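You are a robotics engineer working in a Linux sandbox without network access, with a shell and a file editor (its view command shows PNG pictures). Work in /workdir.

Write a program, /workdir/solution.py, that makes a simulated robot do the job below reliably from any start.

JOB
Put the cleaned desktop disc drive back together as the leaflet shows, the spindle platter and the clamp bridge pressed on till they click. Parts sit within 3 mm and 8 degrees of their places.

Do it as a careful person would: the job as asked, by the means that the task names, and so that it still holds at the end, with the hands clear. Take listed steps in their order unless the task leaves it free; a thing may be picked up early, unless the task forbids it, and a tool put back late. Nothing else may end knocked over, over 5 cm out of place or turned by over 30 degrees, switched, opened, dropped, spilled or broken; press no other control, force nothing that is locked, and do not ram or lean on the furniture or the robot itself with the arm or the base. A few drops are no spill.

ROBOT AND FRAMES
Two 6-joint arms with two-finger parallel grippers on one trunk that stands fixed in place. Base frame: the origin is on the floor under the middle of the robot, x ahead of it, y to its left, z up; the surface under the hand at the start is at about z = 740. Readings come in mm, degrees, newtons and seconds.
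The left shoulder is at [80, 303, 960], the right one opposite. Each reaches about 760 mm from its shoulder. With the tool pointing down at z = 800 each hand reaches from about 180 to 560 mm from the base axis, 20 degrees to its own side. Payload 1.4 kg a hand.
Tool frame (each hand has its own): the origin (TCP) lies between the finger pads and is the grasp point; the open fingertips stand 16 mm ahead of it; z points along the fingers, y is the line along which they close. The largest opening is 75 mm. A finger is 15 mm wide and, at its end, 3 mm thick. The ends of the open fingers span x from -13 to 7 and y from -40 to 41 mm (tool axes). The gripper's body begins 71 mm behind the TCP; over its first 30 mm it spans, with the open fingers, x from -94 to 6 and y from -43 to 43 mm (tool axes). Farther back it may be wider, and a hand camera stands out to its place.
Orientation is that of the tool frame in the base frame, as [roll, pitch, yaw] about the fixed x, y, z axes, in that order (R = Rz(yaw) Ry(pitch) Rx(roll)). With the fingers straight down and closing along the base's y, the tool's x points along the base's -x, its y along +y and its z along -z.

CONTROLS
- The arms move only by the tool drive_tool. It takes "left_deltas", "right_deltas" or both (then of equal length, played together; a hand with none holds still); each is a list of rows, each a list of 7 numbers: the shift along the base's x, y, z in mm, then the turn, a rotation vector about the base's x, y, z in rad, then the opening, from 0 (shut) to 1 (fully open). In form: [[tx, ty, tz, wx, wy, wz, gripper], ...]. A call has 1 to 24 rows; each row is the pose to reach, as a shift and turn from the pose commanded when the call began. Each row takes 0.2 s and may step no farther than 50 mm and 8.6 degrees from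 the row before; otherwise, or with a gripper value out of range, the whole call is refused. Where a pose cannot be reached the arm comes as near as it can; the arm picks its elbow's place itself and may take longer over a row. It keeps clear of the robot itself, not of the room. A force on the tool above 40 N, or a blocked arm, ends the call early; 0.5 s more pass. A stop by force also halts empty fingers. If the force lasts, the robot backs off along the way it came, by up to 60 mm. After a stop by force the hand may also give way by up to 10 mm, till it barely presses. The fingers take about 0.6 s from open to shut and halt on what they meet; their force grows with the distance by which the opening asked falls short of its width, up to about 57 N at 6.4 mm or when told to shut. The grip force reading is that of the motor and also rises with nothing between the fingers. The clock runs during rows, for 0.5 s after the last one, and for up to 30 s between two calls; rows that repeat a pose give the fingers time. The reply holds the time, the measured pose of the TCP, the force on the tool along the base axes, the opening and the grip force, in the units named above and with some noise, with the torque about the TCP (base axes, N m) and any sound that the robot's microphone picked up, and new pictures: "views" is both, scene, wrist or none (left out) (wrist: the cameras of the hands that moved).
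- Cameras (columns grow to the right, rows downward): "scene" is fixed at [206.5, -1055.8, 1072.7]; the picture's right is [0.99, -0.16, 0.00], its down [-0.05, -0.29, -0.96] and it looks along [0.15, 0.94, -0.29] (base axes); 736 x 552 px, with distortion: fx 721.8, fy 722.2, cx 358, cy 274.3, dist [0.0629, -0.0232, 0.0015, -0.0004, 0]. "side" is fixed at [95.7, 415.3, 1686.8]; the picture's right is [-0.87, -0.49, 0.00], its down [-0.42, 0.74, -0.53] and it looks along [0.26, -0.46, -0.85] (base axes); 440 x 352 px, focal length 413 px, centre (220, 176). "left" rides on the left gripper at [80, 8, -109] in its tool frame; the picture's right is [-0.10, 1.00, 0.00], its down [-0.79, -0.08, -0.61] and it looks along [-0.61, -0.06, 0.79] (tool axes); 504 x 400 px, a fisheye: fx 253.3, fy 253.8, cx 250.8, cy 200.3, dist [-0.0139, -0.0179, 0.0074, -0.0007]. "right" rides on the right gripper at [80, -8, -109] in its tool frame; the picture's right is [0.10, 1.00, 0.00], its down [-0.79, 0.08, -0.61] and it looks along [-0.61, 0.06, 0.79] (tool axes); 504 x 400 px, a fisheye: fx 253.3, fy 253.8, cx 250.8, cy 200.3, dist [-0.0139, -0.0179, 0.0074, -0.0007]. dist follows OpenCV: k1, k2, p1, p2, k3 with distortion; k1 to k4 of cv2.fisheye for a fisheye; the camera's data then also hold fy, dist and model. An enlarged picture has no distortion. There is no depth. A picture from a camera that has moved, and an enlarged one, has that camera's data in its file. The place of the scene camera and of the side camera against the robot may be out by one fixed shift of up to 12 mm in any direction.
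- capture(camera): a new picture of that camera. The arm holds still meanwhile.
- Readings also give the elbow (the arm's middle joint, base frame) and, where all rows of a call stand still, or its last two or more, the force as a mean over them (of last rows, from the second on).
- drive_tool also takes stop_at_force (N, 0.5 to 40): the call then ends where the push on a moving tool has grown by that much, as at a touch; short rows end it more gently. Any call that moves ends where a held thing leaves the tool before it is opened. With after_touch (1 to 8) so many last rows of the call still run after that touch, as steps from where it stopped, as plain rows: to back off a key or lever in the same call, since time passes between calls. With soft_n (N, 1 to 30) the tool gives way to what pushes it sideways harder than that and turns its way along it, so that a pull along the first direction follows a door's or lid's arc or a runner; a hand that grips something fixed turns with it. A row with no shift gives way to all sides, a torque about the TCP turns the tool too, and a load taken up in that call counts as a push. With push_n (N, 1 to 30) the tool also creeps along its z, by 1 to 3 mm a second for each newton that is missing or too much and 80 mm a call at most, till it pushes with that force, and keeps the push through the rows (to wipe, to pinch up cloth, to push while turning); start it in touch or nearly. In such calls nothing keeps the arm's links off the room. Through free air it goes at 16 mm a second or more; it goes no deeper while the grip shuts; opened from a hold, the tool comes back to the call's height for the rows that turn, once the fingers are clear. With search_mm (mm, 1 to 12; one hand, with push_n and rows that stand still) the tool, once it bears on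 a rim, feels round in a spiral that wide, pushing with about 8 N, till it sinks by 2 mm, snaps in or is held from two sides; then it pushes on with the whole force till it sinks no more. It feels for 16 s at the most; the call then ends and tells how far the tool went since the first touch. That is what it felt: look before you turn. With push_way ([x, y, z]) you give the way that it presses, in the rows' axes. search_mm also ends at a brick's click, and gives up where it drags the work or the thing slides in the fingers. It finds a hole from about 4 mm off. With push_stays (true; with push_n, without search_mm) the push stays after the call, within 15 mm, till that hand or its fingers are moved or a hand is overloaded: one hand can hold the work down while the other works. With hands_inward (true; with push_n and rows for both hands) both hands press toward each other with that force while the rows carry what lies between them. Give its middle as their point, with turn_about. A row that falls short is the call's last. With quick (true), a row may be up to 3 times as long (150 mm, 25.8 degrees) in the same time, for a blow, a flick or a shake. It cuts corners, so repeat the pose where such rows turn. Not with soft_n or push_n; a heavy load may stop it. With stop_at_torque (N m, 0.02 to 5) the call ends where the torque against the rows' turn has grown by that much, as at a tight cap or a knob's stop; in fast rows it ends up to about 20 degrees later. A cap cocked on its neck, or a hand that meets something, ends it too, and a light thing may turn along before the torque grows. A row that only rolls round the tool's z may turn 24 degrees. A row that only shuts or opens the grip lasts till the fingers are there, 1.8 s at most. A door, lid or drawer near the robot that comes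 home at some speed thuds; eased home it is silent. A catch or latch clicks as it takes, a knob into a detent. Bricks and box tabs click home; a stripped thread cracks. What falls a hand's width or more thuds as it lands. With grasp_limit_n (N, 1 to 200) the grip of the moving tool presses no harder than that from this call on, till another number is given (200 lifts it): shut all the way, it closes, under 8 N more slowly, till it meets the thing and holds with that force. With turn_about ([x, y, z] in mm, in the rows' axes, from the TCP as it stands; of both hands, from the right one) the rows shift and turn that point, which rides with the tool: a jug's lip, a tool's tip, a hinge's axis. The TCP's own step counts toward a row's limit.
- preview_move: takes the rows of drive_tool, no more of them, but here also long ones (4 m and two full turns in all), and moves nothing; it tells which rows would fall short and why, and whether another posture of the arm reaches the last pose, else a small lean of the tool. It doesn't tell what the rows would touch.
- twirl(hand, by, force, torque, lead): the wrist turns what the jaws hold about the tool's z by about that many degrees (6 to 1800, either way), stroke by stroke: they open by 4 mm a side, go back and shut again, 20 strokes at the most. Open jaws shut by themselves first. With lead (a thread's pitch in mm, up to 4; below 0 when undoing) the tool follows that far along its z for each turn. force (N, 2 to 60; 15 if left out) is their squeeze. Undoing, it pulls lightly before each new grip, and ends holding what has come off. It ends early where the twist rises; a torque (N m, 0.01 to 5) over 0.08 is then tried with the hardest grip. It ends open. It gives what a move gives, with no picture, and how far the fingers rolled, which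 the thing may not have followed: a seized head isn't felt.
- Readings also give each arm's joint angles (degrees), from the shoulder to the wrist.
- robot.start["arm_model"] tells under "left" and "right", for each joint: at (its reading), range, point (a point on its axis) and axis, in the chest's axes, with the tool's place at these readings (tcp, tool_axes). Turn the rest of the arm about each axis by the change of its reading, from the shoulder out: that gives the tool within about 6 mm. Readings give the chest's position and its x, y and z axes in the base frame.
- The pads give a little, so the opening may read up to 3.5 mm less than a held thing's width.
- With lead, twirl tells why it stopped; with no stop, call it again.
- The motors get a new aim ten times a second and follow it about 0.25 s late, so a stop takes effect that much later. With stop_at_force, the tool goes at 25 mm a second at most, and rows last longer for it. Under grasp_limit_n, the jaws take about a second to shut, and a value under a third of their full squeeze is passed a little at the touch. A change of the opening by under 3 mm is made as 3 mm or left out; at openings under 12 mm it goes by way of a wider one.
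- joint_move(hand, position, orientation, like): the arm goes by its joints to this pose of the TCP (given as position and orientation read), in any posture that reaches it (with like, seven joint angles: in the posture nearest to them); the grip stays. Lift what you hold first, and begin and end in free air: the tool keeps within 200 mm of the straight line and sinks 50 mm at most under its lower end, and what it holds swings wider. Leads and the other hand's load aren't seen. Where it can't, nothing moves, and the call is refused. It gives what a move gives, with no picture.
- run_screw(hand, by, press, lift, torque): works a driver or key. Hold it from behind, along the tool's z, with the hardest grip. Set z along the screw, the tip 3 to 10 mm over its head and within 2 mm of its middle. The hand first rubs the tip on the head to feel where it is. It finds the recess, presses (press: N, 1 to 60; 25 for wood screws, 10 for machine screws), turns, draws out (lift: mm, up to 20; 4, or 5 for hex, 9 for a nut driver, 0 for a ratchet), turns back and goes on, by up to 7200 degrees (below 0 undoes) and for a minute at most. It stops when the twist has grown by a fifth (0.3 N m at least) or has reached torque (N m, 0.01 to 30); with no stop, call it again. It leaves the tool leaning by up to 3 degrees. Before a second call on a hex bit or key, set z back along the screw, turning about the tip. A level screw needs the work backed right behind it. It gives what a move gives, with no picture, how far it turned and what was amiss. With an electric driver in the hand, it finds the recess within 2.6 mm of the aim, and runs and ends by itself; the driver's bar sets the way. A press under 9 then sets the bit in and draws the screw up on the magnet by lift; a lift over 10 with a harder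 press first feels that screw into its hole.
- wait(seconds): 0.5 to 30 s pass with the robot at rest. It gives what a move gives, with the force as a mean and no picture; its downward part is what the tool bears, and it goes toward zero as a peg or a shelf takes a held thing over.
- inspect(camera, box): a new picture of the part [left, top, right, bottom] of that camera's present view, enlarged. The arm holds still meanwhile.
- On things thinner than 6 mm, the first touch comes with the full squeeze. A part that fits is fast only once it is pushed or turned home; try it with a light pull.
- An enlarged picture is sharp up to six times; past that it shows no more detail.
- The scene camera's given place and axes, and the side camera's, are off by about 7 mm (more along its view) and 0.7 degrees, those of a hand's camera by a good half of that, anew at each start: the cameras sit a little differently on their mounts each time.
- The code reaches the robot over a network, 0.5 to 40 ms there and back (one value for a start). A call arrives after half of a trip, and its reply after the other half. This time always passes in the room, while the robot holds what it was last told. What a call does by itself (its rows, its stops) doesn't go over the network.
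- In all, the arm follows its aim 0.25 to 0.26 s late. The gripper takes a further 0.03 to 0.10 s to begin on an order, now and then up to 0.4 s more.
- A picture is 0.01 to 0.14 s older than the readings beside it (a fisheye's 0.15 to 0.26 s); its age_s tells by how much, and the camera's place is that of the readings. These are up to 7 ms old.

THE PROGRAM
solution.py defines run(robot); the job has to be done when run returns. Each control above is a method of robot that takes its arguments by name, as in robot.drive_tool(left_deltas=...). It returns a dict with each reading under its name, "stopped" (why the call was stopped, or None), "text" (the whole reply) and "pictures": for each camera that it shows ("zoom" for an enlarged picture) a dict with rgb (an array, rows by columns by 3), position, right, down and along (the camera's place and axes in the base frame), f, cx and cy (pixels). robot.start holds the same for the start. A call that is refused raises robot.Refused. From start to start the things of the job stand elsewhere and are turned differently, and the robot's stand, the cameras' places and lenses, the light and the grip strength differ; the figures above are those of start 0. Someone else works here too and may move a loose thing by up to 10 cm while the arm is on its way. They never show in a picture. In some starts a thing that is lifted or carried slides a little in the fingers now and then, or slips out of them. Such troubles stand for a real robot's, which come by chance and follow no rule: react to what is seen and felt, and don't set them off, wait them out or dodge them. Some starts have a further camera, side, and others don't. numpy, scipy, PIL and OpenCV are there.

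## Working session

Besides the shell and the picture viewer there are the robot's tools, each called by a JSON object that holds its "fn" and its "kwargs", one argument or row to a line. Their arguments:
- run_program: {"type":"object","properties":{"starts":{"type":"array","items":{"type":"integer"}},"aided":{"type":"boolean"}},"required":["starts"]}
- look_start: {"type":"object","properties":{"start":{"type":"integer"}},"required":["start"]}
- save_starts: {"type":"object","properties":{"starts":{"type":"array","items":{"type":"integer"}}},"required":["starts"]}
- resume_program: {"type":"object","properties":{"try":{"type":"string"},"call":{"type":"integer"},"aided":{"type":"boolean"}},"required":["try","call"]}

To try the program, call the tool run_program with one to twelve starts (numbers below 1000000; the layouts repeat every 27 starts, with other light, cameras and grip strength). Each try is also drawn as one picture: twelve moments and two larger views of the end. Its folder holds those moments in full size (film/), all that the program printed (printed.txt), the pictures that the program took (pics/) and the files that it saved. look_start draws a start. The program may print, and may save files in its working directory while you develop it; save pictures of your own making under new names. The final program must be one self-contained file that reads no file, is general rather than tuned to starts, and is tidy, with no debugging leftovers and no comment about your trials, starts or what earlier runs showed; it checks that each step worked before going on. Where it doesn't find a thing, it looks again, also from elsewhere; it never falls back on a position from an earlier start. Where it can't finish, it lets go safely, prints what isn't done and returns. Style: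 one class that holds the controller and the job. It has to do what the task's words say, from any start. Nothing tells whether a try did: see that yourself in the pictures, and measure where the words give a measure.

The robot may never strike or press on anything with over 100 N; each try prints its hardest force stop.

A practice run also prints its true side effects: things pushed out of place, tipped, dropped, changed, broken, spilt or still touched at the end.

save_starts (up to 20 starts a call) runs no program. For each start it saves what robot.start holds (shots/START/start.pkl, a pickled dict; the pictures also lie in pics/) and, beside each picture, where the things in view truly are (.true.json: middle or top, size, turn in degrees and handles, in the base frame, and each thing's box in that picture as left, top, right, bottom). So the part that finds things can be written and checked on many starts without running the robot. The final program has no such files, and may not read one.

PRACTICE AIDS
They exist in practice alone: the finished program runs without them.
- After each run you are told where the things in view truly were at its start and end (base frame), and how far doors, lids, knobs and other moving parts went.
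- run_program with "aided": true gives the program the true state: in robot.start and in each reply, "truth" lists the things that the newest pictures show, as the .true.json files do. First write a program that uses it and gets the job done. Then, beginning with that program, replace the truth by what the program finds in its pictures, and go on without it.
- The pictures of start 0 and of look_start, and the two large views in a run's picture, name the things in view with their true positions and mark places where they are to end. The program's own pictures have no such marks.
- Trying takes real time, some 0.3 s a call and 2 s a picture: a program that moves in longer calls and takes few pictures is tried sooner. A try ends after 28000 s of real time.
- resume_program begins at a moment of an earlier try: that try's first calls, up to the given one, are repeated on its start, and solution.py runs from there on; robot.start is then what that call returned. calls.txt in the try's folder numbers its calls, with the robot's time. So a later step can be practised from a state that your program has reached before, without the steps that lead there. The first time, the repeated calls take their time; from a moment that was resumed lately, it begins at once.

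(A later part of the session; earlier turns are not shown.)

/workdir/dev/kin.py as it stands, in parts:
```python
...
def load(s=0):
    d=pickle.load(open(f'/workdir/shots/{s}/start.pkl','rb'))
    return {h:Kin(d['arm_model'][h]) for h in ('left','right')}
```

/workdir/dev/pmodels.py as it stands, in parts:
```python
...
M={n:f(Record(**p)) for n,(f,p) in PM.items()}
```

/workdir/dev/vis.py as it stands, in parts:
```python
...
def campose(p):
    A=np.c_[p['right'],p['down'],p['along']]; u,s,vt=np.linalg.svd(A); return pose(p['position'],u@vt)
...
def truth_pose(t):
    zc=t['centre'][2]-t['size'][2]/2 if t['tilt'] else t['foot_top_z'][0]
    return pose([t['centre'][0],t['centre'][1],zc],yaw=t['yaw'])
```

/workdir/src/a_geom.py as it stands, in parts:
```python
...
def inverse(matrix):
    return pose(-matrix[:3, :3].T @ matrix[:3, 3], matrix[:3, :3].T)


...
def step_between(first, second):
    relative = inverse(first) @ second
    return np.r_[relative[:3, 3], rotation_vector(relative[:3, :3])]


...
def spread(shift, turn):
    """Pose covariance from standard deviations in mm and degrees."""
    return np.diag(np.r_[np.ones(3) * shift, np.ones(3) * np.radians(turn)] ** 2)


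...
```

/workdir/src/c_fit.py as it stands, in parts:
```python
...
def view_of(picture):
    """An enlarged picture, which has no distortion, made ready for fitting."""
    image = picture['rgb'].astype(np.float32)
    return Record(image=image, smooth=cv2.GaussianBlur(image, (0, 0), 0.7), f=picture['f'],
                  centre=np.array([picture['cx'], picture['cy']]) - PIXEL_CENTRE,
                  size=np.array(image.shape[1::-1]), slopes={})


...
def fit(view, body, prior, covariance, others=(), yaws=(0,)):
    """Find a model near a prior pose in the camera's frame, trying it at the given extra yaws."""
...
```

```bash
cd /workdir; cat dev/pmodels.py dev/params.json dev/base.py dev/kin.py dev/vis.py dev/truth.py; cat solution.py | tail -80
```

```text
DARK_LEVEL=12; PIXEL_CENTRE=0.5
TABLE_BLUE=(85,120,150); BLACK=(42,42,43); STEEL=(150,153,156); HOLE=(40,52,64); WHITE=(200,204,195); RED=(175,50,48); YELLOW=(195,165,40)
GREEN=(45,105,62); BEIGE=(172,172,152); ORANGE=(195,105,35); GOLD=(175,140,60); GREY=(105,110,114); BLUE=(35,75,150); PIN=(100,102,105); PINK=(165,100,112)
def dim(c,k): return tuple(k*v for v in c)
def pin(c,z0,z1,z2,r,rt,col): return [cone(c,(z0,z1),r,col),cone(c,(z1,z2),r,col,top=rt)]
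def chassis(p):
    S=[block((-73,73),(-85,85),(0,p.pl),STEEL),block((-72,72),(-84,84),(p.pl,p.fl),STEEL),
       block((-p.wi,p.wi),(-85,p.fi),(p.pl,p.fh),BLACK),block((-73,73),(p.ri,85),(p.pl,p.rh0),BLACK),block((-73,73),(p.ri,85),(p.rh0,p.rh),BLACK,top_y=(p.rt,85))]
    for s in (-1,1):
        S+=[block((s*p.wi,s*73),(-85,p.ri),(p.pl,p.wh),BLACK)]
        for y0,y1,h in ((p.g0,p.g1,p.gh),(p.b0,p.b1,p.bh),(p.h0,p.h1,p.gh)):
            S+=[block((s*p.gi,s*73),(y0,y1),(p.wh,h-p.ch),BLACK),block((s*p.gi,s*73),(y0,y1),(h-p.ch,h),BLACK,top_x=(s*p.gt,s*73))]
        S+=pin((s*p.bx,p.by),p.bh,p.bz1,p.bz2,p.br,.6,STEEL)
        S+=[block((s*p.s0,s*p.s1),(p.sy0,p.sy1),(p.fl,p.sh),dim(BLACK,1.4))]+pin((s*p.cx,p.cy),p.sh,p.cz1,p.cz2,p.cr,.5,BLACK)
        for y in (p.py0,p.py1): S+=[cone((s*p.px,y),(p.fl,p.ph),p.pR,BLACK)]+pin((s*p.px,y),p.ph,p.pz1,p.pz2,p.pr,.6,BLACK)
    for x,r,c in ((p.wx,p.wr,WHITE),(p.rx,p.rr,RED),(p.yx,p.yr,YELLOW)):
        S+=[disc((x,p.gy),p.dz,r,c),cone((x,p.gy),(p.fl,p.gH),p.gR,BLACK)]+pin((x,p.gy),p.gH,p.gz1,p.gz2,p.gr,.6,PIN)
    return model(*S)
def deck(p):
    S=[block((-p.X,p.X),(p.Y0,p.Y1),(p.z0,p.t),STEEL),cone((0,p.my),(p.t,p.mh),p.mr,dim(STEEL,.75)),block((-p.kx,p.kx),(p.k0,p.k1),(p.t,p.kh),dim(BLACK,1.3))]+pin((0,p.my),p.mh,p.s1,p.s2,p.sr,.5,STEEL)
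    for s in (-1,1):
        S+=[disc((s*p.hx,y),p.t,p.hr,HOLE) for y in (p.h0,p.h1)]+[block((s*15.6,s*18.4),(p.a1,p.b0),(3,5.6),STEEL,edges=False)]
    S+=[block((-p.fx,p.fx),y,(p.t,p.fh),BLACK) for y in ((p.a0,p.a1),(p.b0,p.b1))]
    return model(*S)
def board(p):
    S=[block((-p.X,p.X),(p.Y0,p.Y1),(p.z0,p.t),GREEN),block((-p.cx,p.cx),(p.c0,p.c1),(p.t,p.ch),WHITE),block((-p.ax,p.ax),(p.a0,p.a1),(p.t,p.h),BLACK),block((-p.bx,p.bx),(p.b0,p.b1),(p.t,p.h),BLACK)]
    for s in (-1,1): S+=[disc((s*p.hx,p.hy),p.rz,p.R,WHITE),disc((s*p.hx,p.hy),p.rz+.03,p.r,HOLE)]
    return model(*S)
def loader(p):
    z=(p.z0,p.t)
    S=[block((-p.X,p.X),(p.Y0,p.f),(p.b0,p.bh),BEIGE),block((-p.wx,p.wx),(p.f,p.w0),z,BEIGE),block((-p.wx,p.wx),(p.w1,p.e),z,BEIGE)]+[block((s*p.wx,s*p.x),(p.f,p.e),z,BEIGE) for s in (-1,1)]
    return model(*S)
def bridge(p):
    S=[block((-p.X,p.X),(-p.w,p.w),(p.z0,p.t),STEEL),disc((0,0),p.t,p.R,dim(PINK,.8))]
    for s in (-1,1): S+=[block((-p.fx,p.fx),(s*p.fi,s*p.fo),(p.t,p.fh),STEEL),disc((s*p.hx,0),p.t,p.r,HOLE)]
    return model(*S)
def pickup(p):
    return model(block((-22,22),(-11,11),(p.z0,p.z1),GREY),block((-p.kx,p.kx),(-p.ky,p.ky),(0,p.z0),GREY,top_x=(-p.kt,p.kt),edges=False),block((-p.q,p.q),(-p.q,p.q),(p.z1,p.qh),BLACK),disc((0,0),p.lz,p.lr,(70,150,205)),block((p.o0,p.o1),(-p.oy,p.oy),(p.z1,p.oh),ORANGE))
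def damper(p):
    return model(cone((0,0),(0,p.z1),p.R,BLUE),cone((0,0),(p.z1,p.z2),p.g,BLUE,edges=False),cone((0,0),(p.z2,p.h),p.R,BLUE),disc((0,0),p.h,p.r,dim(BLUE,.3)))
def gear(col):
    def g(p):
        return model(cone((0,0),(0,p.t),p.R,tuple(.5*a+.35*b for a,b in zip(col,TABLE_BLUE))),disc((0,0),p.t,p.root,col),cone((0,0),(p.t,p.h),p.hub,col),disc((0,0),p.h,p.r,dim(col,.25)))
    return g
def platter(p):
    return model(cone((0,0),(0,p.h),p.R,dim(BLACK,.8)),disc((0,0),p.h,p.a,dim(GREY,.8)),disc((0,0),p.h+.03,p.b,BLACK),cone((0,0),(p.c0,p.c1),p.r0,GOLD,top=p.r1))
def clamp(p):
    return model(cone((0,0),(0,p.z0),p.b0,GREY,top=p.b1,edges=False),cone((0,0),(p.z0,p.z1),p.R,ORANGE),cone((0,0),(p.z1,p.h),p.R,ORANGE,top=p.Rt),disc((0,0),p.h,p.r,dim(STEEL,.85)))
PM={'drive chassis':(chassis,dict(pl=1.5,fl=2.5,wi=58,fi=-82,fh=25.5,ri=82,rh0=30,rh=33.3,rt=84.5,wh=26,g0=-76,g1=-62,gh=33.8,b0=-28,b1=12,bh=37,h0=60.5,h1=76,gi=64,gt=67,ch=3.5,bx=69.6,by=-8,bz1=41,bz2=43.7,br=1.7,
   s0=12.6,s1=24.1,sy0=-8,sy1=46,sh=3.3,cx=20,cy=40,cz1=8.5,cz2=11.2,cr=1.7,py0=-22,py1=62,px=38,ph=3.4,pR=5,pz1=17.5,pz2=21.6,pr=2.3,wx=-32.4,wr=15,rx=-2.4,rr=8.5,yx=23.7,yr=12,gy=-58.4,dz=2.6,gH=3.4,gR=4.5,gz1=18,gz2=21.7,gr=1.9)),
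'motor deck':(deck,dict(X=47.8,Y0=-50.8,Y1=50.8,z0=1,t=1.2,my=-27,mh=9.3,mr=13.5,kx=14,k0=-4,k1=40,kh=1.6,s1=14,s2=16,sr=1.6,hx=38,hr=3.2,h0=-41,h1=43,a0=-7.8,a1=-4.8,b0=42,b1=45,fx=22.5,fh=6.3)),
'controller board':(board,dict(X=26.9,Y0=-29.9,Y1=29.9,z0=0,t=1.6,cx=13,c0=-7,c1=7,ch=8,ax=9,a0=14.5,a1=25.5,bx=8,b0=-25.8,b1=-11.8,h=3,hx=20,hy=20.5,rz=1.7,R=4.6,r=2.3)),
'disc loader':(loader,dict(X=64,Y0=-85,z0=7.5,b0=1,t=13,f=-82.1,bh=18.7,wx=25.8,w0=-30,w1=66,e=85,x=64)),
'clamp bridge':(bridge,dict(X=73,z0=.5,w=20,t=1.5,R=14,fx=62,fi=18.6,fo=20,fh=8,hx=69.6,r=2.3)),
'laser pickup':(pickup,dict(z0=4,z1=8.5,kx=12,ky=10,kt=15,q=7,qh=9.3,lz=9.5,lr=2.8,o0=11.2,o1=21.8,oy=9.5,oh=8.7)),
'rubber damper':(damper,dict(z1=3,z2=6,R=6.25,g=5.3,h=9,r=2.8)),
'spindle platter':(platter,dict(h=7.5,R=13.9,a=13,b=10.2,c0=8,c1=11,r0=7.3,r1=4.8)),
'clamp disc':(clamp,dict(z0=3.5,b0=11,b1=13,z1=11,R=16.5,h=12,Rt=15.5,r=6)),
}
GEARS={'large gear':(18,WHITE),'medium gear':(14,YELLOW),'small gear':(10,RED)}
for n,(R,c) in GEARS.items(): PM[n]=(gear(c),dict(t=5,R=R,root=R-1.5,h=15,hub=6,r=2.2))
import json,os
if os.path.exists('/workdir/dev/params.json'):
    for n,d in json.load(open('/workdir/dev/params.json')).items(): PM[n][1].update({k:v for k,v in d.items() if k in PM[n][1]})
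M={n:f(Record(**p)) for n,(f,p) in PM.items()}
{"drive chassis": {"pl": 1.7362859214260618, "fl": 1.789915009582588, "wi": 58.24695971264328, "fi": -82.20063205009382, "fh": 24.3203368206684, "ri": 82.01332432797741, "rh0": 29.472977319614095, "rh": 32.301150935883534, "rt": 84.98341236184355, "wh": 25.088897113958822, "g0": -76.21747547757245, "g1": -62.1145533611772, "gh": 32.45400529865287, "b0": -28.135763229663667, "b1": 11.958135673129469, "bh": 35.332837106874706, "h0": 60.023626574939605, "h1": 76.0342211569776, "gi": 65.11586155567339, "gt": 66.83888501866876, "ch": 3.5631324597924285, "bx": 69.57066427258721, "by": -8.110664466361216, "bz1": 39.35977772877347, "bz2": 42.53544487258631, "br": 1.7185683273849524, "s0": 11.982520373171283, "s1": 24.07092437569851, "sy0": -8.0785111032279, "sy1": 45.99745447573109, "sh": 1.9699868786507584, "cx": 20.080260944891574, "cy": 40.0232877073539, "cz1": 6.300855138263076, "cz2": 10.120941673413453, "cr": 1.676893686532421, "py0": -22.04906725512993, "py1": 62.03208067601841, "px": 38.03809016962114, "ph": 2.327044832738648, "pR": 5.452189833382686, "pz1": 15.107428822760271, "pz2": 20.037801919034074, "pr": 2.378534346891502, "wx": -32.020897963389935, "wr": 16.22557610616307, "rx": -1.9731138307150018, "rr": 9.245302282435036, "yx": 24.12255035741985, "yr": 12.749728702643605, "gy": -58.158884914424114, "dz": 1.671621847219207, "gH": 2.2653962776895233, "gR": 4.911717908942028, "gz1": 16.375188454314085, "gz2": 20.508055965554046, "gr": 1.9937648559887164}, "motor deck": {"X": 47.77001423804151, "Y0": -50.79824664647001, "Y1": 50.81394837804632, "z0": 1.1261874612143004, "t": 1.2, "my": -26.98703809807051, "mh": 9.050493964429736, "mr": 12.959015276403308, "kx": 14.02550777152852, "k0": -4.001757903404767, "k1": 40.07719669230442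, "kh": 1.346455305694205, "s1": 14.294470548925862, "s2": 16.025812646193142, "sr": 1.4481424718662095, "hx": 38, "hr": 3.211721096452303, "h0": -41, "h1": 43, "a0": -7.854159447458956, "a1": -5.026537732697748, "b0": 41.13947882728846, "b1": 43.97747874757075, "fx": 21.940618643846307, "fh": 6.554514958477706}, "controller board": {"X": 26.792171289152886, "Y0": -29.856086002838648, "Y1": 29.723977399511426, "z0": 0.05796900294867448, "t": 1.6, "cx": 12.923392972387836, "c0": -7.928059955967107, "c1": 5.9129577519659495, "ch": 7.933615324290204, "ax": 8.894104008197347, "a0": 14.145342880971107, "a1": 24.895503969725244, "bx": 7.927237756823734, "b0": -25.95175583670099, "b1": -12.01892083589077, "h": 2.987643096375713, "hx": 20, "hy": 20, "rz": 1.8660123407334734, "R": 4.536794472049139, "r": 2.29544851373442}, "clamp bridge": {"X": 73.03666838056462, "z0": 1.4693498569551906, "w": 19.995046423065173, "t": 1.5, "R": 14.072263664455663, "fx": 61.865791655311945, "fi": 18.64922201222962, "fo": 20.038930226225908, "fh": 7.5770118461608815, "hx": 69.5, "r": 2.3100931336175945}, "laser pickup": {"z0": 3.4652691083142293, "z1": 8.61667402743382, "kx": 12.0, "ky": 10.0, "kt": 15.0, "q": 7.179804131102893, "qh": 9.185053409201362, "lz": 9.444770540287111, "lr": 2.8698989259665053, "o0": 11.211109667229442, "o1": 21.96192292037848, "oy": 9.249935834673883, "oh": 8.649908348677144}, "rubber damper": {"z1": 2.8401564571603655, "z2": 5.519763492680767, "R": 6.25, "g": 5.3, "h": 8.438727935718761, "r": 2.8138607440472185}, "spindle platter": {"h": 7.134683759543312, "R": 13.9, "a": 13.474956092485343, "b": 10.472858057587713, "c0": 7.363591252036348, "c1": 11.06456769245607, "r0": 7.503498936984414, "r1": 5.0384040438247855}, "clamp disc": {"z0": 3.677940202713053, "b0": 11.0, "b1":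 13.0, "z1": 11.124491297090753, "R": 16.5, "h": 12.133193266841424, "Rt": 15.656544156994718, "r": 6.010754414182142}, "large gear": {"t": 4.659947360335293, "R": 18, "root": 16.737158444698483, "h": 13.970058553842305, "hub": 6.044223717855053, "r": 2.2234679787612164}, "medium gear": {"t": 5.092340406827719, "R": 14, "root": 12.758524339433626, "h": 14.766533201834008, "hub": 6.066620754490217, "r": 2.2153673428583587}, "small gear": {"t": 5.204120367391742, "R": 10, "root": 8.63631464408335, "h": 15.08478865930298, "hub": 6.067361865556628, "r": 2.252784331814607}, "disc loader": {"X": 63.5413409584781, "Y0": -84.11437488091505, "z0": 7.431825669548635, "b0": 0.7556206428864565, "t": 13, "f": -81.23926312510521, "bh": 18.97903984811143, "wx": 25.7896111485965, "w0": -29.265730421305257, "w1": 65.29583925870456, "e": 85, "x": 64}}import numpy as np, time, pickle, cv2
from scipy.spatial.transform import Rotation as Rot
np.set_printoptions(precision=2,suppress=True,linewidth=170)
def rv(v): return Rot.from_rotvec(v).as_matrix()
def Rz(d): return rv([0,0,np.radians(d)])
def Ry(d): return rv([0,np.radians(d),0])
DOWN=np.diag([-1.,1,-1])
def toolR(yaw,tilt): return Rz(yaw)@Ry(-tilt)@DOWN
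def proj(c,P):
    X=(np.atleast_2d(P)-c['position'])@np.c_[c['right'],c['down'],c['along']]
    x=X[:,0]/X[:,2];y=X[:,1]/X[:,2]
    if c.get('model')=='fisheye':
        r=np.hypot(X[:,0],X[:,1])+1e-9;th=np.arctan2(r,X[:,2]);k=c['dist']
        d=th*(1+k[0]*th**2+k[1]*th**4+k[2]*th**6+k[3]*th**8)
        x=X[:,0]/r*d;y=X[:,1]/r*d
    elif c.get('model')=='radial':
        k=c['dist'];r2=x*x+y*y;g=1+k[0]*r2+k[1]*r2*r2
        x,y=x*g+2*k[2]*x*y+k[3]*(r2+2*x*x),y*g+k[2]*(r2+2*y*y)+2*k[3]*x*y
    return np.c_[c['f']*x+c['cx'],c.get('fy',c['f'])*y+c['cy']]
class B:
    def __init__(s,robot):
        s.r=robot; s.last=robot.start; s.g={h:s.last[h+'_grip_width']/75 for h in('left','right')}
        s.g={h:min(1,v) for h,v in s.g.items()}
    def pose(s,h): return np.array(s.last[h+'_position']),Rot.from_euler('xyz',s.last[h+'_orientation'],degrees=True).as_matrix()
    def move(s,h,p,R=None,g=None,step=30,hold=0,**k):
        p0,R0=s.pose(h)
        if g is not None: s.g[h]=g
        d=np.array(p)-p0; w=np.zeros(3) if R is None else Rot.from_matrix(R@R0.T).as_rotvec()
        n=int(max(1,np.ceil(np.linalg.norm(d)/step),np.ceil(np.degrees(np.linalg.norm(w))/8)))
        while n>0:
            m=min(n,24-hold)
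            rows=[list(d*(i+1)/n)+list(w*(i+1)/n)+[s.g[h]] for i in range(m)]
            rows+=[rows[-1]]*hold
            s.last=s.r.drive_tool(**{h+'_deltas':rows},**k)
            if s.last['stopped']: print('STOP',s.last['stopped']); break
            d=d*(n-m)/n; w=w*(n-m)/n; n-=m
        return s.last
    def cam(s,h):
        c=dict(s.r.start['pictures'][h]); p,R=s.pose(h); sg=1 if h=='left' else -1
        c['position']=p+R@[80,8*sg,-109]
        c['right']=R@[-.1*sg,.995,0]; c['down']=R@[-.788,-.079*sg,-.611]; c['along']=R@[-.608,-.061*sg,.792]
        return c
    def zoom(s,h,X,rad):
        c=s.cam(h); u=proj(c,np.array(X))[0]; r=c['f']*rad/np.linalg.norm(X-c['position'])
        box=[max(0,u[0]-r*1.26),max(0,u[1]-r),min(504,u[0]+r*1.26),min(400,u[1]+r)]
        return s.r.inspect(camera=h,box=[int(b) for b in box])['pictures']['zoom']
import numpy as np, pickle
from scipy.spatial.transform import Rotation as Rot
def rv(v): return Rot.from_rotvec(v).as_matrix()
class Kin:
    def __init__(s,m,chest=(0,0,960)):
        idx=[0,1,3,4,5,6]
        s.at=np.radians(np.array(m['at'])[idx]); s.rng=np.radians(np.array(m['range'])[idx])
        s.pt=np.array(m['point'])[idx]+chest; s.ax=np.array(m['axis'])[idx]; s.ax/=np.linalg.norm(s.ax,axis=1)[:,None]
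        s.p=np.array(m['tcp'])+chest; s.R=Rot.from_matrix(np.array(m['tool_axes']).T).as_matrix()
    def fk(s,q,jac=False):
        R=np.eye(3); t=np.zeros(3); P=[];A=[]
        for i in range(6):
            P.append(R@s.pt[i]+t); A.append(R@s.ax[i])
            Q=rv(s.ax[i]*(q[i]-s.at[i]))
            t=t+R@(s.pt[i]-Q@s.pt[i]); R=R@Q
        p=R@s.p+t; Rt=R@s.R
        if not jac: return p,Rt
        P=np.array(P);A=np.array(A)
        return p,Rt,np.vstack([np.cross(A,p-P).T,A.T]),P
    def ik(s,p,R,q=None):
        q=s.at.copy() if q is None else q.copy()
        for it in range(80):
            p0,R0,J,_=s.fk(q,True)
            e=np.r_[p-p0,200*Rot.from_matrix(R@R0.T).as_rotvec()]
            if np.linalg.norm(e)<0.05: break
            J=J*np.array([1,1,1,200,200,200])[:,None]
            dq=J.T@np.linalg.solve(J@J.T+25*np.eye(6),e)
            q=np.clip(q+dq*min(1,0.3/np.abs(dq).max()),s.rng[:,0],s.rng[:,1])
        return q,np.linalg.norm(e)
def load(s=0):
    d=pickle.load(open(f'/workdir/shots/{s}/start.pkl','rb'))
    return {h:Kin(d['arm_model'][h]) for h in ('left','right')}
import pickle,glob,sys,time
sys.path.insert(0,'/workdir/dev')
from montage import montage
def load_views(name=None):
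    out=[]
    for f in sorted(glob.glob('/workdir/runs/*/views.pkl')):
        for v in pickle.load(open(f,'rb')):
            if name is None or v['name']==name: v['src']=f.split('/')[-2]; out.append(v)
    return out
def campose(p):
    A=np.c_[p['right'],p['down'],p['along']]; u,s,vt=np.linalg.svd(A); return pose(p['position'],u@vt)
def draw(view,f,z=1,gamma=.75):
    im=(255*(view.image[...,::-1]/255)**gamma).astype(np.uint8); im=cv2.resize(im,None,fx=z,fy=z,interpolation=cv2.INTER_CUBIC)
    for ff in (f if isinstance(f,list) else [f]):
        if ff is None: continue
        px=project(view,apply(ff.place,ff.edges.points))
        for p,m,w in zip(px,ff.miss,ff.weight):
            cv2.circle(im,tuple(np.rint(((p+.5)*z-.5)*16).astype(int)),14,(0,255,0) if abs(m)<1 and w>0.25*ff.weight.max()*.2 else (0,0,255),-1,cv2.LINE_AA,4)
    return im
def rectify(view,place,z,half,s):
    xs=np.arange(-half[0],half[0],1/s); ys=np.arange(half[1],-half[1],-1/s); X,Y=np.meshgrid(xs,ys)
    u=project(view,apply(place,np.dstack([X,Y,X*0+z]))).astype(np.float32)
    im=cv2.remap((255*(view.image[...,::-1]/255)**.75).astype(np.uint8),u,None,cv2.INTER_CUBIC)
    o=im.copy()
    for x in range(-int(half[0]//10)*10,int(half[0]),10):
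        c=int((x+half[0])*s); cv2.line(o,(c,0),(c,len(ys)),(0,255,255),1); cv2.putText(im,str(x),(c+2,12),0,.4,(0,0,255)); cv2.putText(o,str(x),(c+2,12),0,.4,(0,0,255))
    for y in range(-int(half[1]//10)*10,int(half[1]),10):
        c=int((half[1]-y)*s); cv2.line(o,(0,c),(len(xs),c),(0,255,255),1); cv2.putText(im,str(y),(0,c-2),0,.4,(0,0,255)); cv2.putText(o,str(y),(0,c-2),0,.4,(0,0,255))
    return cv2.addWeighted(im,.65,o,.35,0)
def truth_pose(t):
    zc=t['centre'][2]-t['size'][2]/2 if t['tilt'] else t['foot_top_z'][0]
    return pose([t['centre'][0],t['centre'][1],zc],yaw=t['yaw'])
import json,glob
def truth(s):
    out={}
    for f in sorted(glob.glob(f'/workdir/shots/{s}/pics/*.true.json')):
        for t in json.load(open(f))['things']:
            out[(t['name'],tuple(t['centre']))]=t
    return list(out.values())
import numpy as np, time, pickle, cv2
from scipy.spatial.transform import Rotation as Rot
np.set_printoptions(precision=2,suppress=True,linewidth=170)
def rv(v): return Rot.from_rotvec(v).as_matrix()
def Rz(d): return rv([0,0,np.radians(d)])
def Ry(d): return rv([0,np.radians(d),0])
DOWN=np.diag([-1.,1,-1])
def toolR(yaw,tilt): return Rz(yaw)@Ry(-tilt)@DOWN
def proj(c,P):
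    X=(np.atleast_2d(P)-c['position'])@np.c_[c['right'],c['down'],c['along']]
    x=X[:,0]/X[:,2];y=X[:,1]/X[:,2]
    if c.get('model')=='fisheye':
        r=np.hypot(X[:,0],X[:,1])+1e-9;th=np.arctan2(r,X[:,2]);k=c['dist']
        d=th*(1+k[0]*th**2+k[1]*th**4+k[2]*th**6+k[3]*th**8)
        x=X[:,0]/r*d;y=X[:,1]/r*d
    elif c.get('model')=='radial':
        k=c['dist'];r2=x*x+y*y;g=1+k[0]*r2+k[1]*r2*r2
        x,y=x*g+2*k[2]*x*y+k[3]*(r2+2*x*x),y*g+k[2]*(r2+2*y*y)+2*k[3]*x*y
    return np.c_[c['f']*x+c['cx'],c.get('fy',c['f'])*y+c['cy']]
class B:
    def __init__(s,robot):
        s.r=robot; s.last=robot.start; s.g={h:s.last[h+'_grip_width']/75 for h in('left','right')}
        s.g={h:min(1,v) for h,v in s.g.items()}
    def pose(s,h): return np.array(s.last[h+'_position']),Rot.from_euler('xyz',s.last[h+'_orientation'],degrees=True).as_matrix()
    def move(s,h,p,R=None,g=None,step=30,hold=0,**k):
        p0,R0=s.pose(h)
        if g is not None: s.g[h]=g
        d=np.array(p)-p0; w=np.zeros(3) if R is None else Rot.from_matrix(R@R0.T).as_rotvec()
        n=int(max(1,np.ceil(np.linalg.norm(d)/step),np.ceil(np.degrees(np.linalg.norm(w))/8)))
        while n>0:
            m=min(n,24-hold)
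            rows=[list(d*(i+1)/n)+list(w*(i+1)/n)+[s.g[h]] for i in range(m)]
            rows+=[rows[-1]]*hold
            s.last=s.r.drive_tool(**{h+'_deltas':rows},**k)
            if s.last['stopped']: print('STOP',s.last['stopped']); break
            d=d*(n-m)/n; w=w*(n-m)/n; n-=m
        return s.last
    def cam(s,h):
        c=dict(s.r.start['pictures'][h]); p,R=s.pose(h); sg=1 if h=='left' else -1
        c['position']=p+R@[80,8*sg,-109]
        c['right']=R@[-.1*sg,.995,0]; c['down']=R@[-.788,-.079*sg,-.611]; c['along']=R@[-.608,-.061*sg,.792]
        return c
    def zoom(s,h,X,rad):
        c=s.cam(h); u=proj(c,np.array(X))[0]; r=c['f']*rad/np.linalg.norm(X-c['position'])
        box=[max(0,u[0]-r*1.26),max(0,u[1]-r),min(504,u[0]+r*1.26),min(400,u[1]+r)]
        return s.r.inspect(camera=h,box=[int(b) for b in box])['pictures']['zoom']
def run(robot):
    b=B(robot); out=[]; print(robot.start['arm_model']['right']['at'])
    T=robot.start['truth']; ch=[t for t in T if t['name']=='drive chassis'][0]; X=np.array(ch['centre'])
    c=robot.start['pictures']['scene']
    for h,sg in (('right',-1),('left',1)):
        for g in (1,.55,.17,0):
            r=b.move(h,b.pose(h)[0],g=g,hold=5)
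            for box in ([130,110,370,350],[205,130,295,220]):
                out.append(dict(name='fingers',hand=h,w=r[h+'_grip_width'],pic=robot.inspect(camera=h,box=box)['pictures']['zoom'],pose=b.pose(h)))
            print(h,g,r[h+'_grip_width'],r[h+'_grasp_force'])
    # fingers seen from the scene camera
    h='right'
    for yaw,g in ((0,.5),(-80,.5),(-80,.0),(-40,.5)):
        b.move(h,[330,-480,850],toolR(yaw,0),g=g,hold=4); p=b.pose(h)[0]
        for dz,rr in ((30,95),(0,46)):
            u=proj(c,p+[0,0,dz])[0]
            out.append(dict(name='hand',hand='scene',w=b.last[h+'_grip_width'],pic=robot.inspect(camera='scene',box=[int(v) for v in (u[0]-rr*1.33,u[1]-rr,u[0]+rr*1.33,u[1]+rr)])['pictures']['zoom'],pose=b.pose(h)))
    pickle.dump(out,open('hand.pkl','wb'))
    out=[]; rng=np.random.default_rng(0)
    for h,sg in (('right',-1),('left',1)):
        d=X[:2]-[60,300*sg]; az=np.degrees(np.arctan2(d[1],d[0])); n=0
        while n<22:
            R=toolR(az+rng.uniform(-80,80),rng.uniform(-15,35)); p=X+rng.uniform(-30,30,3)*[1,1,0]-rng.uniform(230,330)*(R@[-.608,0,.792])-R@[80,8*sg,-109]
            if np.hypot(*(p-240*R[:,2]-[60,300*sg,0])[:2])>470 or p[2]<825: continue
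            n+=1
            for k in range(3 if n%4==0 else 1):
                if k: p=b.pose(h)[0]+rng.normal(0,4,3); R=b.pose(h)[1]
                r=b.move(h,p,R,g=1,hold=2)
                out.append(dict(name='drive chassis',hand=h,truth=ch,pic=b.zoom(h,X,85),pose=b.pose(h),q=r[h+'_joint angles'],small=k))
        b.move(h,[250,330*sg,930],toolR(0,0))
    pickle.dump((out,robot.start['arm_model']),open('arm.pkl','wb'))
```

```bash
cd /workdir; cat dev/t2.py; cat dev/calib.py; cat > dev/env.py <<'E'
import os
for f in ('src/a_geom.py','src/c_fit.py','dev/pmodels.py','dev/vis.py'): exec(open('/workdir/'+f).read())
np.set_printoptions(precision=2,suppress=True,linewidth=190)
E
cat > dev/arm1.py <<'E'
exec(open('/workdir/dev/env.py').read())
out,am=pickle.load(open('/workdir/runs/008_start6/arm.pkl','rb'))
print(am['right'])
res=[]
for i,v in enumerate(out):
    view=view_of(v['pic']); C=campose(v['pic']); T=truth_pose(v['truth'])
    f=fit(view,M['drive chassis'],inverse(C)@T,spread(12,3))
    if f is None: print(i,'none'); continue
    f2=fit(view,M['drive chassis'],f.place,spread(2,2))
    if f2: f=f2
    e=step_between(C,T@inverse(f.place))
    sd=np.sqrt(np.diag(np.linalg.inv(f.information)))
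    print(i,v['hand'],v['small'],'%.2f'%f.match,e[:3],np.degrees(e[3:]),sd[:3],np.degrees(sd[3:]),np.array(v['q'])[[0,1,3,4,5,6]].round())
    res.append(dict(hand=v['hand'],q=v['q'],pose=v['pose'],C=C,place=f.place,info=f.information,match=f.match,T=T,small=v['small']))
pickle.dump((res,am),open('/workdir/dev/arm_fits.pkl','wb'))
E
export OMP_NUM_THREADS=1 OPENBLAS_NUM_THREADS=1; timeout 200 python3 dev/arm1.py | cut -c1-150
```

```text
for f in ('src/a_geom.py','src/c_fit.py','dev/pmodels.py','dev/vis.py'): exec(open('/workdir/'+f).read())
ims=[]
for name,(R,col) in GEARS.items():
    m=model(cone((0,0),(0,5),R-1,col),cone((0,0),(5,15),6,col),disc((0,0),15,2.2,dim(col,.25)))
    k=0
    for v in load_views(name):
        if v['hand']=='scene': continue
        view=view_of(v['pic']); pr=inverse(campose(v['pic']))@truth_pose(v['truth'])
        f=fit(view,m,pr,spread(8,1.5))
        a=np.arange(720)*np.pi/360; u=project(view,apply(f.place,np.c_[np.cos(a)*(R-.8),np.sin(a)*(R-.8),a*0+5])).astype(np.float32)
        sig=cv2.remap(view.image,u[None],None,cv2.INTER_LINEAR)[0,:,0]; F=abs(np.fft.rfft(sig)); print(name,round(f.match,2),np.argmax(F[10:60])+10,end='; ')
        k+=1
        if k==2: ims.append(rectify(view,f.place,5,(R+3,R+3),300/(R+3)))
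montage(ims,3,'/workdir/view/a.png',(600,600))
for f in ('src/a_geom.py','src/c_fit.py','dev/pmodels.py','dev/vis.py'): exec(open('/workdir/'+f).read())
np.set_printoptions(precision=2,suppress=True,linewidth=170)
FIX={'motor deck':['t','hx','h0','h1'],'controller board':['t','hx','hy'],'disc loader':['t','x','e'],'clamp bridge':['t','hx'],'large gear':['R'],'medium gear':['R'],'small gear':['R'],'rubber damper':['R'],'spindle platter':['R'],'clamp disc':['R']}
def calib(name,iters=3):
    fn,par=PM[name]; par=dict(par); p0=dict(par); keys=[k for k in par if k not in FIX.get(name,[])]
    Vs=load_views(name); views=[view_of(v['pic']) for v in Vs]
    pri=[v['place'] if 'place' in v else inverse(campose(v['pic']))@truth_pose(v['truth']) for v in Vs]; cur=[None]*len(Vs)
    for it in range(iters):
        m=fn(Record(**par)); H=np.eye(len(keys))/.7**2; g=H@np.array([p0[k]-par[k] for k in keys]); fits=[]
        ms=[[fn(Record(**{**par,k:par[k]+e})) for e in (1e-3,-1e-3)] for k in keys]
        for i,(v,view) in enumerate(zip(Vs,views)):
            sc=v['hand']=='scene'; C=spread(9 if sc else 8,(.7 if sc else 2.5) if not v['truth']['tilt'] else 6)
            if cur[i] is None: f=fit(view,m,pri[i],C,yaws=(-3,0,3))
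            else: f=refine(view,m,cur[i],pri[i],C,[],4)
            fits.append(f)
            if f is None: continue
            cur[i]=f.place
            if f.match<.5: continue
            f=refine(view,m,cur[i],pri[i],C,[],2)
            e=f.edges; eye=inverse(f.place)[:3,3]; base=outline(m,eye,e.spacing)[0]
            J=pixel_jacobian(view,f.place,e.points,f.normals); Jp=np.zeros((len(J),len(keys)))
            for k,pair in enumerate(ms):
                for mm,eps in zip(pair,(1e-3,-1e-3)):
                    q=outline(mm,eye,e.spacing)[0]
                    if len(q)==len(base): Jp[:,k]=(J[:,:3]*(q-base)[e.index]).sum(1)/eps; break
            W=f.weight*4; A=J.T@(J*W[:,None])+np.linalg.inv(C); Bm=Jp.T@(J*W[:,None])
            H+=Jp.T@(Jp*W[:,None])-Bm@np.linalg.solve(A,Bm.T); g+=Jp.T@(W*f.miss)-Bm@np.linalg.solve(A,J.T@(W*f.miss)+np.linalg.inv(C)@step_between(f.place,pri[i]))
        d=np.linalg.solve(H,g); sd=np.sqrt(np.diag(np.linalg.inv(H)))
        for k,x in zip(keys,d): par[k]+=float(np.clip(x,-.6,.6))
    print(name,'match',np.array([f.match if f else 0 for f in fits]))
    print('  ',' '.join(f"{k}={par[k]:.2f}"+('?' if s>.15 else '') for k,s in zip(keys,sd)))
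    return par,views,fits
if __name__=='__main__':
    P=json.load(open('dev/params.json')) if os.path.exists('dev/params.json') else {}
    ims=[]
    for n in PM:
        if len(sys.argv)>1 and not any(a in n for a in sys.argv[1:]): continue
        P[n],views,fits=calib(n,5)
        pickle.dump([draw(v,f) for v,f in zip(views,fits)],open(f'view/{n}.pkl','wb'))
    json.dump(P,open('dev/params.json','w'))
{'at': [9.49, 4.56, 0.0, 103.98, 71.57, 89.68, 9.52], 'range': [[-148.0, 173.0], [-88.0, 118.0], [0.0, 0.0], [2.0, 175.0], [-88.0, 88.0], [2.0, 178.0]
0 right 0 0.82 [ 9.03 -5.89 -0.31] [-1.53 -2.96  1.41] [0.2  0.13 0.27] [0.1  0.11 0.06] [ 28.  29.  84.  68.  91. -26.]
1 right 0 0.91 [ 5.73 -8.31 -0.47] [-2.21 -1.44  2.75] [0.06 0.18 0.17] [0.07 0.09 0.05] [38. 29. 91. 56. 94. 38.]
2 right 0 0.89 [10.14 -5.82  0.1 ] [-1.46 -2.72  1.3 ] [0.1  0.09 0.18] [0.11 0.09 0.05] [ 31.  44.  66.  66.  88. -19.]
3 right 0 0.82 [ 9.09 -5.78 -0.43] [-1.13 -3.04  1.31] [0.12 0.1  0.16] [0.11 0.08 0.06] [ 32.  39.  80.  57.  88. -30.]
4 right 1 0.82 [ 9.04 -5.63 -0.39] [-1.13 -3.    1.3 ] [0.12 0.1  0.16] [0.11 0.08 0.06] [ 32.  39.  81.  57.  88. -30.]
5 right 2 0.83 [10.43 -4.6   0.44] [-1.14 -2.86  1.08] [0.11 0.1  0.16] [0.11 0.08 0.06] [ 31.  39.  80.  58.  88. -31.]
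6 right 0 0.87 [ 9.63 -6.77  0.52] [-1.66 -2.75  1.51] [0.12 0.12 0.2 ] [0.1  0.09 0.05] [ 33.  39.  74.  65.  89. -14.]
7 right 0 0.84 [ 6.89 -9.12  2.25] [-2.36 -2.    2.22] [0.08 0.15 0.23] [0.09 0.13 0.05] [36. 45. 62. 78. 88. 19.]
8 right 0 0.87 [ 7.24 -6.5  -2.11] [-2.12 -1.84  2.38] [0.08 0.21 0.16] [0.06 0.09 0.05] [ 42.  23. 110.  28.  98.  22.]
9 right 0 0.81 [ 8.16 -0.81 -4.01] [ 0.13 -2.34  0.36] [0.2  0.06 0.09] [0.06 0.05 0.07] [  7.  25. 110.  34.  60. -70.]
10 right 1 0.78 [ 7.59 -1.81 -5.29] [ 0.19 -2.48  0.52] [0.2  0.06 0.09] [0.06 0.04 0.07] [  7.  26. 111.  33.  60. -70.]
11 right 2 0.78 [ 7.78 -1.3  -4.11] [ 0.17 -2.33  0.45] [0.2  0.06 0.08] [0.06 0.04 0.07] [  7.  26. 111.  33.  60. -71.]
12 right 0 0.80 [ 9.32 -5.16 -2.41] [-0.79 -2.68  0.66] [0.13 0.05 0.12] [0.1  0.07 0.07] [ 22.  45.  75.  53.  82. -50.]
13 right 0 0.86 [ 5.9  -8.28  0.19] [-2.15 -1.74  2.43] [0.05 0.1  0.14] [0.08 0.13 0.05] [34. 48. 68. 59. 93. 27.]
14 right 0 0.81 [11.16 -0.82  1.06] [-0.13 -3.3   1.05] [0.11 0.05 0.15] [0.14 0.09 0.07] [ 29.  43.  68.  70.  93. -65.]
15 right 0 0.85 [ 9.73 -2.57 -1.66] [-0.17 -2.93  0.7 ] [0.14 0.05 0.12] [0.09 0.06 0.07] [ 20.  32.  90.  52.  79. -61.]
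16 right 1 0.87 [ 9.61 -3.06 -2.98] [-0.17 -3.12  0.82] [0.14 0.05 0.13] [0.09 0.06 0.07] [ 20.  32.  87.  53.  79. -60.]
17 right 2 0.85 [ 9.34 -3.37 -2.36] [-0.2  -3.08  0.84] [0.14 0.05 0.12] [0.1  0.07 0.07] [ 22.  32.  89.  53.  79. -59.]
18 right 0 0.79 [ 7.16 -5.28 -3.18] [-2.13 -1.75  2.68] [0.13 0.36 0.16] [0.05 0.07 0.07] [ 50.  10. 132.  11. 106.  30.]
19 right 0 0.90 [10.28 -1.14 -0.21] [ 0.1  -2.95  0.73] [0.1  0.05 0.11] [0.11 0.08 0.06] [ 28.  46.  72.  57.  81. -64.]
20 right 0 0.77 [ 8.97 -1.45 -2.93] [ 0.54 -2.54  0.61] [0.21 0.06 0.13] [0.07 0.06 0.07] [ 13.  43.  79.  53.  65. -78.]
21 right 0 0.84 [10.63 -2.38  1.25] [-0.37 -3.27  1.11] [0.08 0.06 0.13] [0.14 0.1  0.06] [ 33.  49.  63.  68.  92. -56.]
22 right 1 0.84 [10.91 -1.71  1.56] [-0.35 -3.22  1.08] [0.08 0.06 0.13] [0.14 0.1  0.06] [ 33.  49.  63.  69.  92. -56.]
23 right 2 0.84 [10.68 -3.25  0.83] [-0.4  -3.38  1.24] [0.08 0.06 0.13] [0.14 0.1  0.06] [ 34.  49.  63.  69.  92. -56.]
24 right 0 0.80 [10.12  0.27 -1.62] [ 1.   -2.8   0.83] [0.19 0.07 0.17] [0.09 0.08 0.07] [ 20.  47.  72.  61.  76. -88.]
25 right 0 0.85 [ 7.02 -5.32 -2.48] [-1.47 -2.55  1.27] [0.2  0.13 0.19] [0.08 0.07 0.06] [ 23.  24. 103.  39.  84. -21.]
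26 right 0 0.89 [ 3.98 -8.21 -0.03] [-1.97 -0.84  3.21] [0.06 0.16 0.17] [0.07 0.09 0.05] [41. 44. 69. 64. 94. 61.]
27 right 0 0.80 [10.86 -0.88 -0.11] [ 0.17 -3.08  0.78] [0.11 0.06 0.13] [0.12 0.08 0.07] [ 26.  54.  58.  64.  82. -65.]
28 right 1 0.81 [10.94 -2.02  1.07] [ 0.26 -2.91  0.93] [0.11 0.06 0.13] [0.12 0.08 0.07] [ 26.  53.  58.  65.  82. -65.]
29 right 2 0.79 [10.6  -1.42  0.1 ] [ 0.19 -3.05  0.81] [0.12 0.06 0.14] [0.12 0.08 0.07] [ 25.  52.  60.  64.  82. -66.]
30 right 0 0.86 [ 8.9  -5.74 -0.17] [-1.18 -2.97  1.35] [0.14 0.08 0.2 ] [0.12 0.09 0.06] [ 27.  40.  69.  70.  90. -32.]
31 right 0 0.89 [ 3.35 -7.83 -1.67] [-1.34 -0.55  3.75] [0.14 0.24 0.21] [0.07 0.07 0.05] [ 52.  46.  61.  72. 104.  86.]
32 left 0 0.87 [19.57  2.17 20.1 ] [4.22 2.88 3.32] [0.05 0.27 0.13] [0.05 0.07 0.06] [ 61.  27. 103.  35. 114.  58.]
33 left 0 0.85 [13.7  -1.06  0.42] [ 5.37 -1.2  -3.52] [0.21 0.18 0.21] [0.07 0.08 0.05] [ 35.  22. 104.  40.  86. -16.]
34 left 0 0.83 [15.9  11.62 10.39] [ 5.47  2.84 -0.28] [0.05 0.14 0.19] [0.09 0.11 0.05] [42. 55. 52. 72. 90. 35.]
35 left 0 0.61 [20.84  0.03 19.58] [2.1  2.57 1.63] [0.09 0.25 0.22] [0.09 0.12 0.08] [ 52.  44.  70.  60. 101.  58.]
36 left 1 0.56 [19.72 -0.24 17.05] [2.97 3.14 2.22] [0.1  0.33 0.25] [0.1  0.12 0.09] [ 52.  44.  71.  59. 101.  58.]
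37 left 2 0.54 [23.57 -4.49 15.48] [2.16 2.54 2.18] [0.1  0.32 0.23] [0.09 0.12 0.09] [ 52.  45.  68.  59. 101.  58.]
38 left 0 0.79 [18.63  3.13  3.82] [ 6.27  0.55 -1.63] [0.09 0.16 0.22] [0.09 0.14 0.05] [44. 51. 63. 60. 92.  9.]
39 left 0 0.84 [14.73  4.38 25.75] [2.95 3.6  3.93] [0.1  0.22 0.14] [0.05 0.07 0.06] [ 58.  48.  70.  55. 115.  74.]
40 left 0 0.84 [  3.49 -11.43  -1.51] [ 1.2  -2.91 -6.08] [0.2  0.05 0.15] [0.08 0.06 0.07] [ 25.  52.  58.  63.  77. -65.]
41 left 0 0.75 [19.82 -0.04 13.07] [5.21 2.22 1.43] [0.05 0.26 0.15] [0.06 0.08 0.06] [ 52.  28. 104.  30. 104.  38.]
42 left 1 0.87 [18.55  2.73 12.63] [5.7  2.06 1.52] [0.05 0.24 0.15] [0.05 0.07 0.05] [ 52.  28. 103.  32. 104.  38.]
43 left 2 0.77 [19.66  0.67 13.11] [5.24 2.31 1.53] [0.05 0.24 0.15] [0.06 0.08 0.06] [ 52.  28. 102.  32. 104.  38.]
44 left 0 0.83 [ 6.38 -8.9  -2.99] [ 2.45 -2.39 -6.03] [0.2  0.06 0.15] [0.08 0.06 0.06] [ 28.  41.  78.  49.  74. -53.]
45 left 0 0.77 [14.11 -4.57 -2.08] [ 4.83 -1.62 -4.54] [0.23 0.14 0.24] [0.09 0.09 0.06] [ 34.  36.  84.  48.  83. -26.]
46 left 0 0.86 [17.95  4.69  4.37] [ 6.06  0.8  -1.8 ] [0.09 0.13 0.21] [0.1  0.1  0.05] [40. 53. 54. 67. 91. 10.]
47 left 0 0.92 [17.55  2.66  5.37] [ 6.29  0.73 -1.33] [0.12 0.21 0.2 ] [0.07 0.08 0.05] [43. 27. 95. 44. 93. 11.]
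48 left 1 0.93 [17.97  2.6   5.4 ] [ 6.34  0.74 -1.33] [0.12 0.21 0.21] [0.07 0.08 0.05] [44. 27. 95. 44. 93. 12.]
49 left 2 0.93 [18.37  2.9   5.33] [ 6.3   0.79 -1.31] [0.11 0.21 0.21] [0.07 0.08 0.05] [44. 27. 94. 45. 93. 12.]
50 left 0 0.89 [16.12  5.56  6.82] [ 6.16  1.2  -0.63] [0.09 0.2  0.24] [0.09 0.09 0.05] [43. 34. 80. 55. 94. 20.]
51 left 0 0.75 [15.02 -2.88  0.54] [ 5.93 -0.7  -2.99] [0.2 0.2 0.2] [0.07 0.09 0.06] [ 38.  29. 104.  24.  86.  -9.]
52 left 0 0.84 [16.58  8.34 11.78] [5.68 2.65 0.35] [0.05 0.09 0.13] [0.08 0.13 0.06] [41. 56. 53. 64. 95. 36.]
53 left 0 0.73 [ 7.75 -7.46 -1.81] [ 3.14 -2.05 -5.79] [0.28 0.1  0.17] [0.07 0.07 0.07] [ 26.  36.  91.  37.  74. -45.]
54 left 1 0.73 [ 8.7  -8.47 -3.71] [ 3.16 -1.84 -5.89] [0.28 0.1  0.17] [0.07 0.07 0.07] [ 27.  36.  92.  37.  74. -45.]
55 left 2 0.74 [ 7.72 -7.41 -1.47] [ 3.15 -2.06 -5.76] [0.27 0.1  0.17] [0.07 0.07 0.07] [ 27.  36.  92.  37.  74. -45.]
56 left 0 0.80 [17.86  6.72 10.72] [5.97 2.04 0.12] [0.06 0.14 0.15] [0.07 0.11 0.06] [42. 44. 76. 48. 97. 30.]
57 left 0 0.79 [14.83 -2.63 -0.85] [ 5.32 -1.59 -3.66] [0.16 0.13 0.23] [0.09 0.12 0.05] [ 39.  45.  72.  55.  88. -20.]
58 left 0 0.79 [  1.4  -12.93  -4.11] [ 0.79 -2.51 -6.43] [0.13 0.05 0.1 ] [0.09 0.07 0.07] [ 30.  48.  68.  57.  73. -69.]
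59 left 0 0.77 [  0.92 -11.15  -3.44] [ 0.41 -2.01 -6.63] [0.21 0.06 0.13] [0.07 0.06 0.07] [ 22.  49.  66.  58.  69. -72.]
60 left 1 0.75 [  0.73 -12.66  -3.79] [ 0.37 -1.97 -6.77] [0.21 0.06 0.12] [0.07 0.05 0.07] [ 22.  49.  68.  58.  69. -72.]
61 left 2 0.75 [  0.75 -12.5   -3.98] [ 0.39 -1.98 -6.77] [0.21 0.06 0.12] [0.07 0.05 0.07] [ 22.  49.  68.  57.  69. -72.]
62 left 0 0.72 [  6.74 -10.52  -4.78] [ 2.5  -1.88 -6.26] [0.17 0.08 0.11] [0.08 0.06 0.07] [ 30.  37.  90.  39.  72. -51.]
63 left 0 0.89 [17.92  1.97  2.58] [ 6.05 -0.01 -2.41] [0.12 0.15 0.23] [0.1  0.1  0.05] [40. 40. 70. 61. 90.  0.]
```

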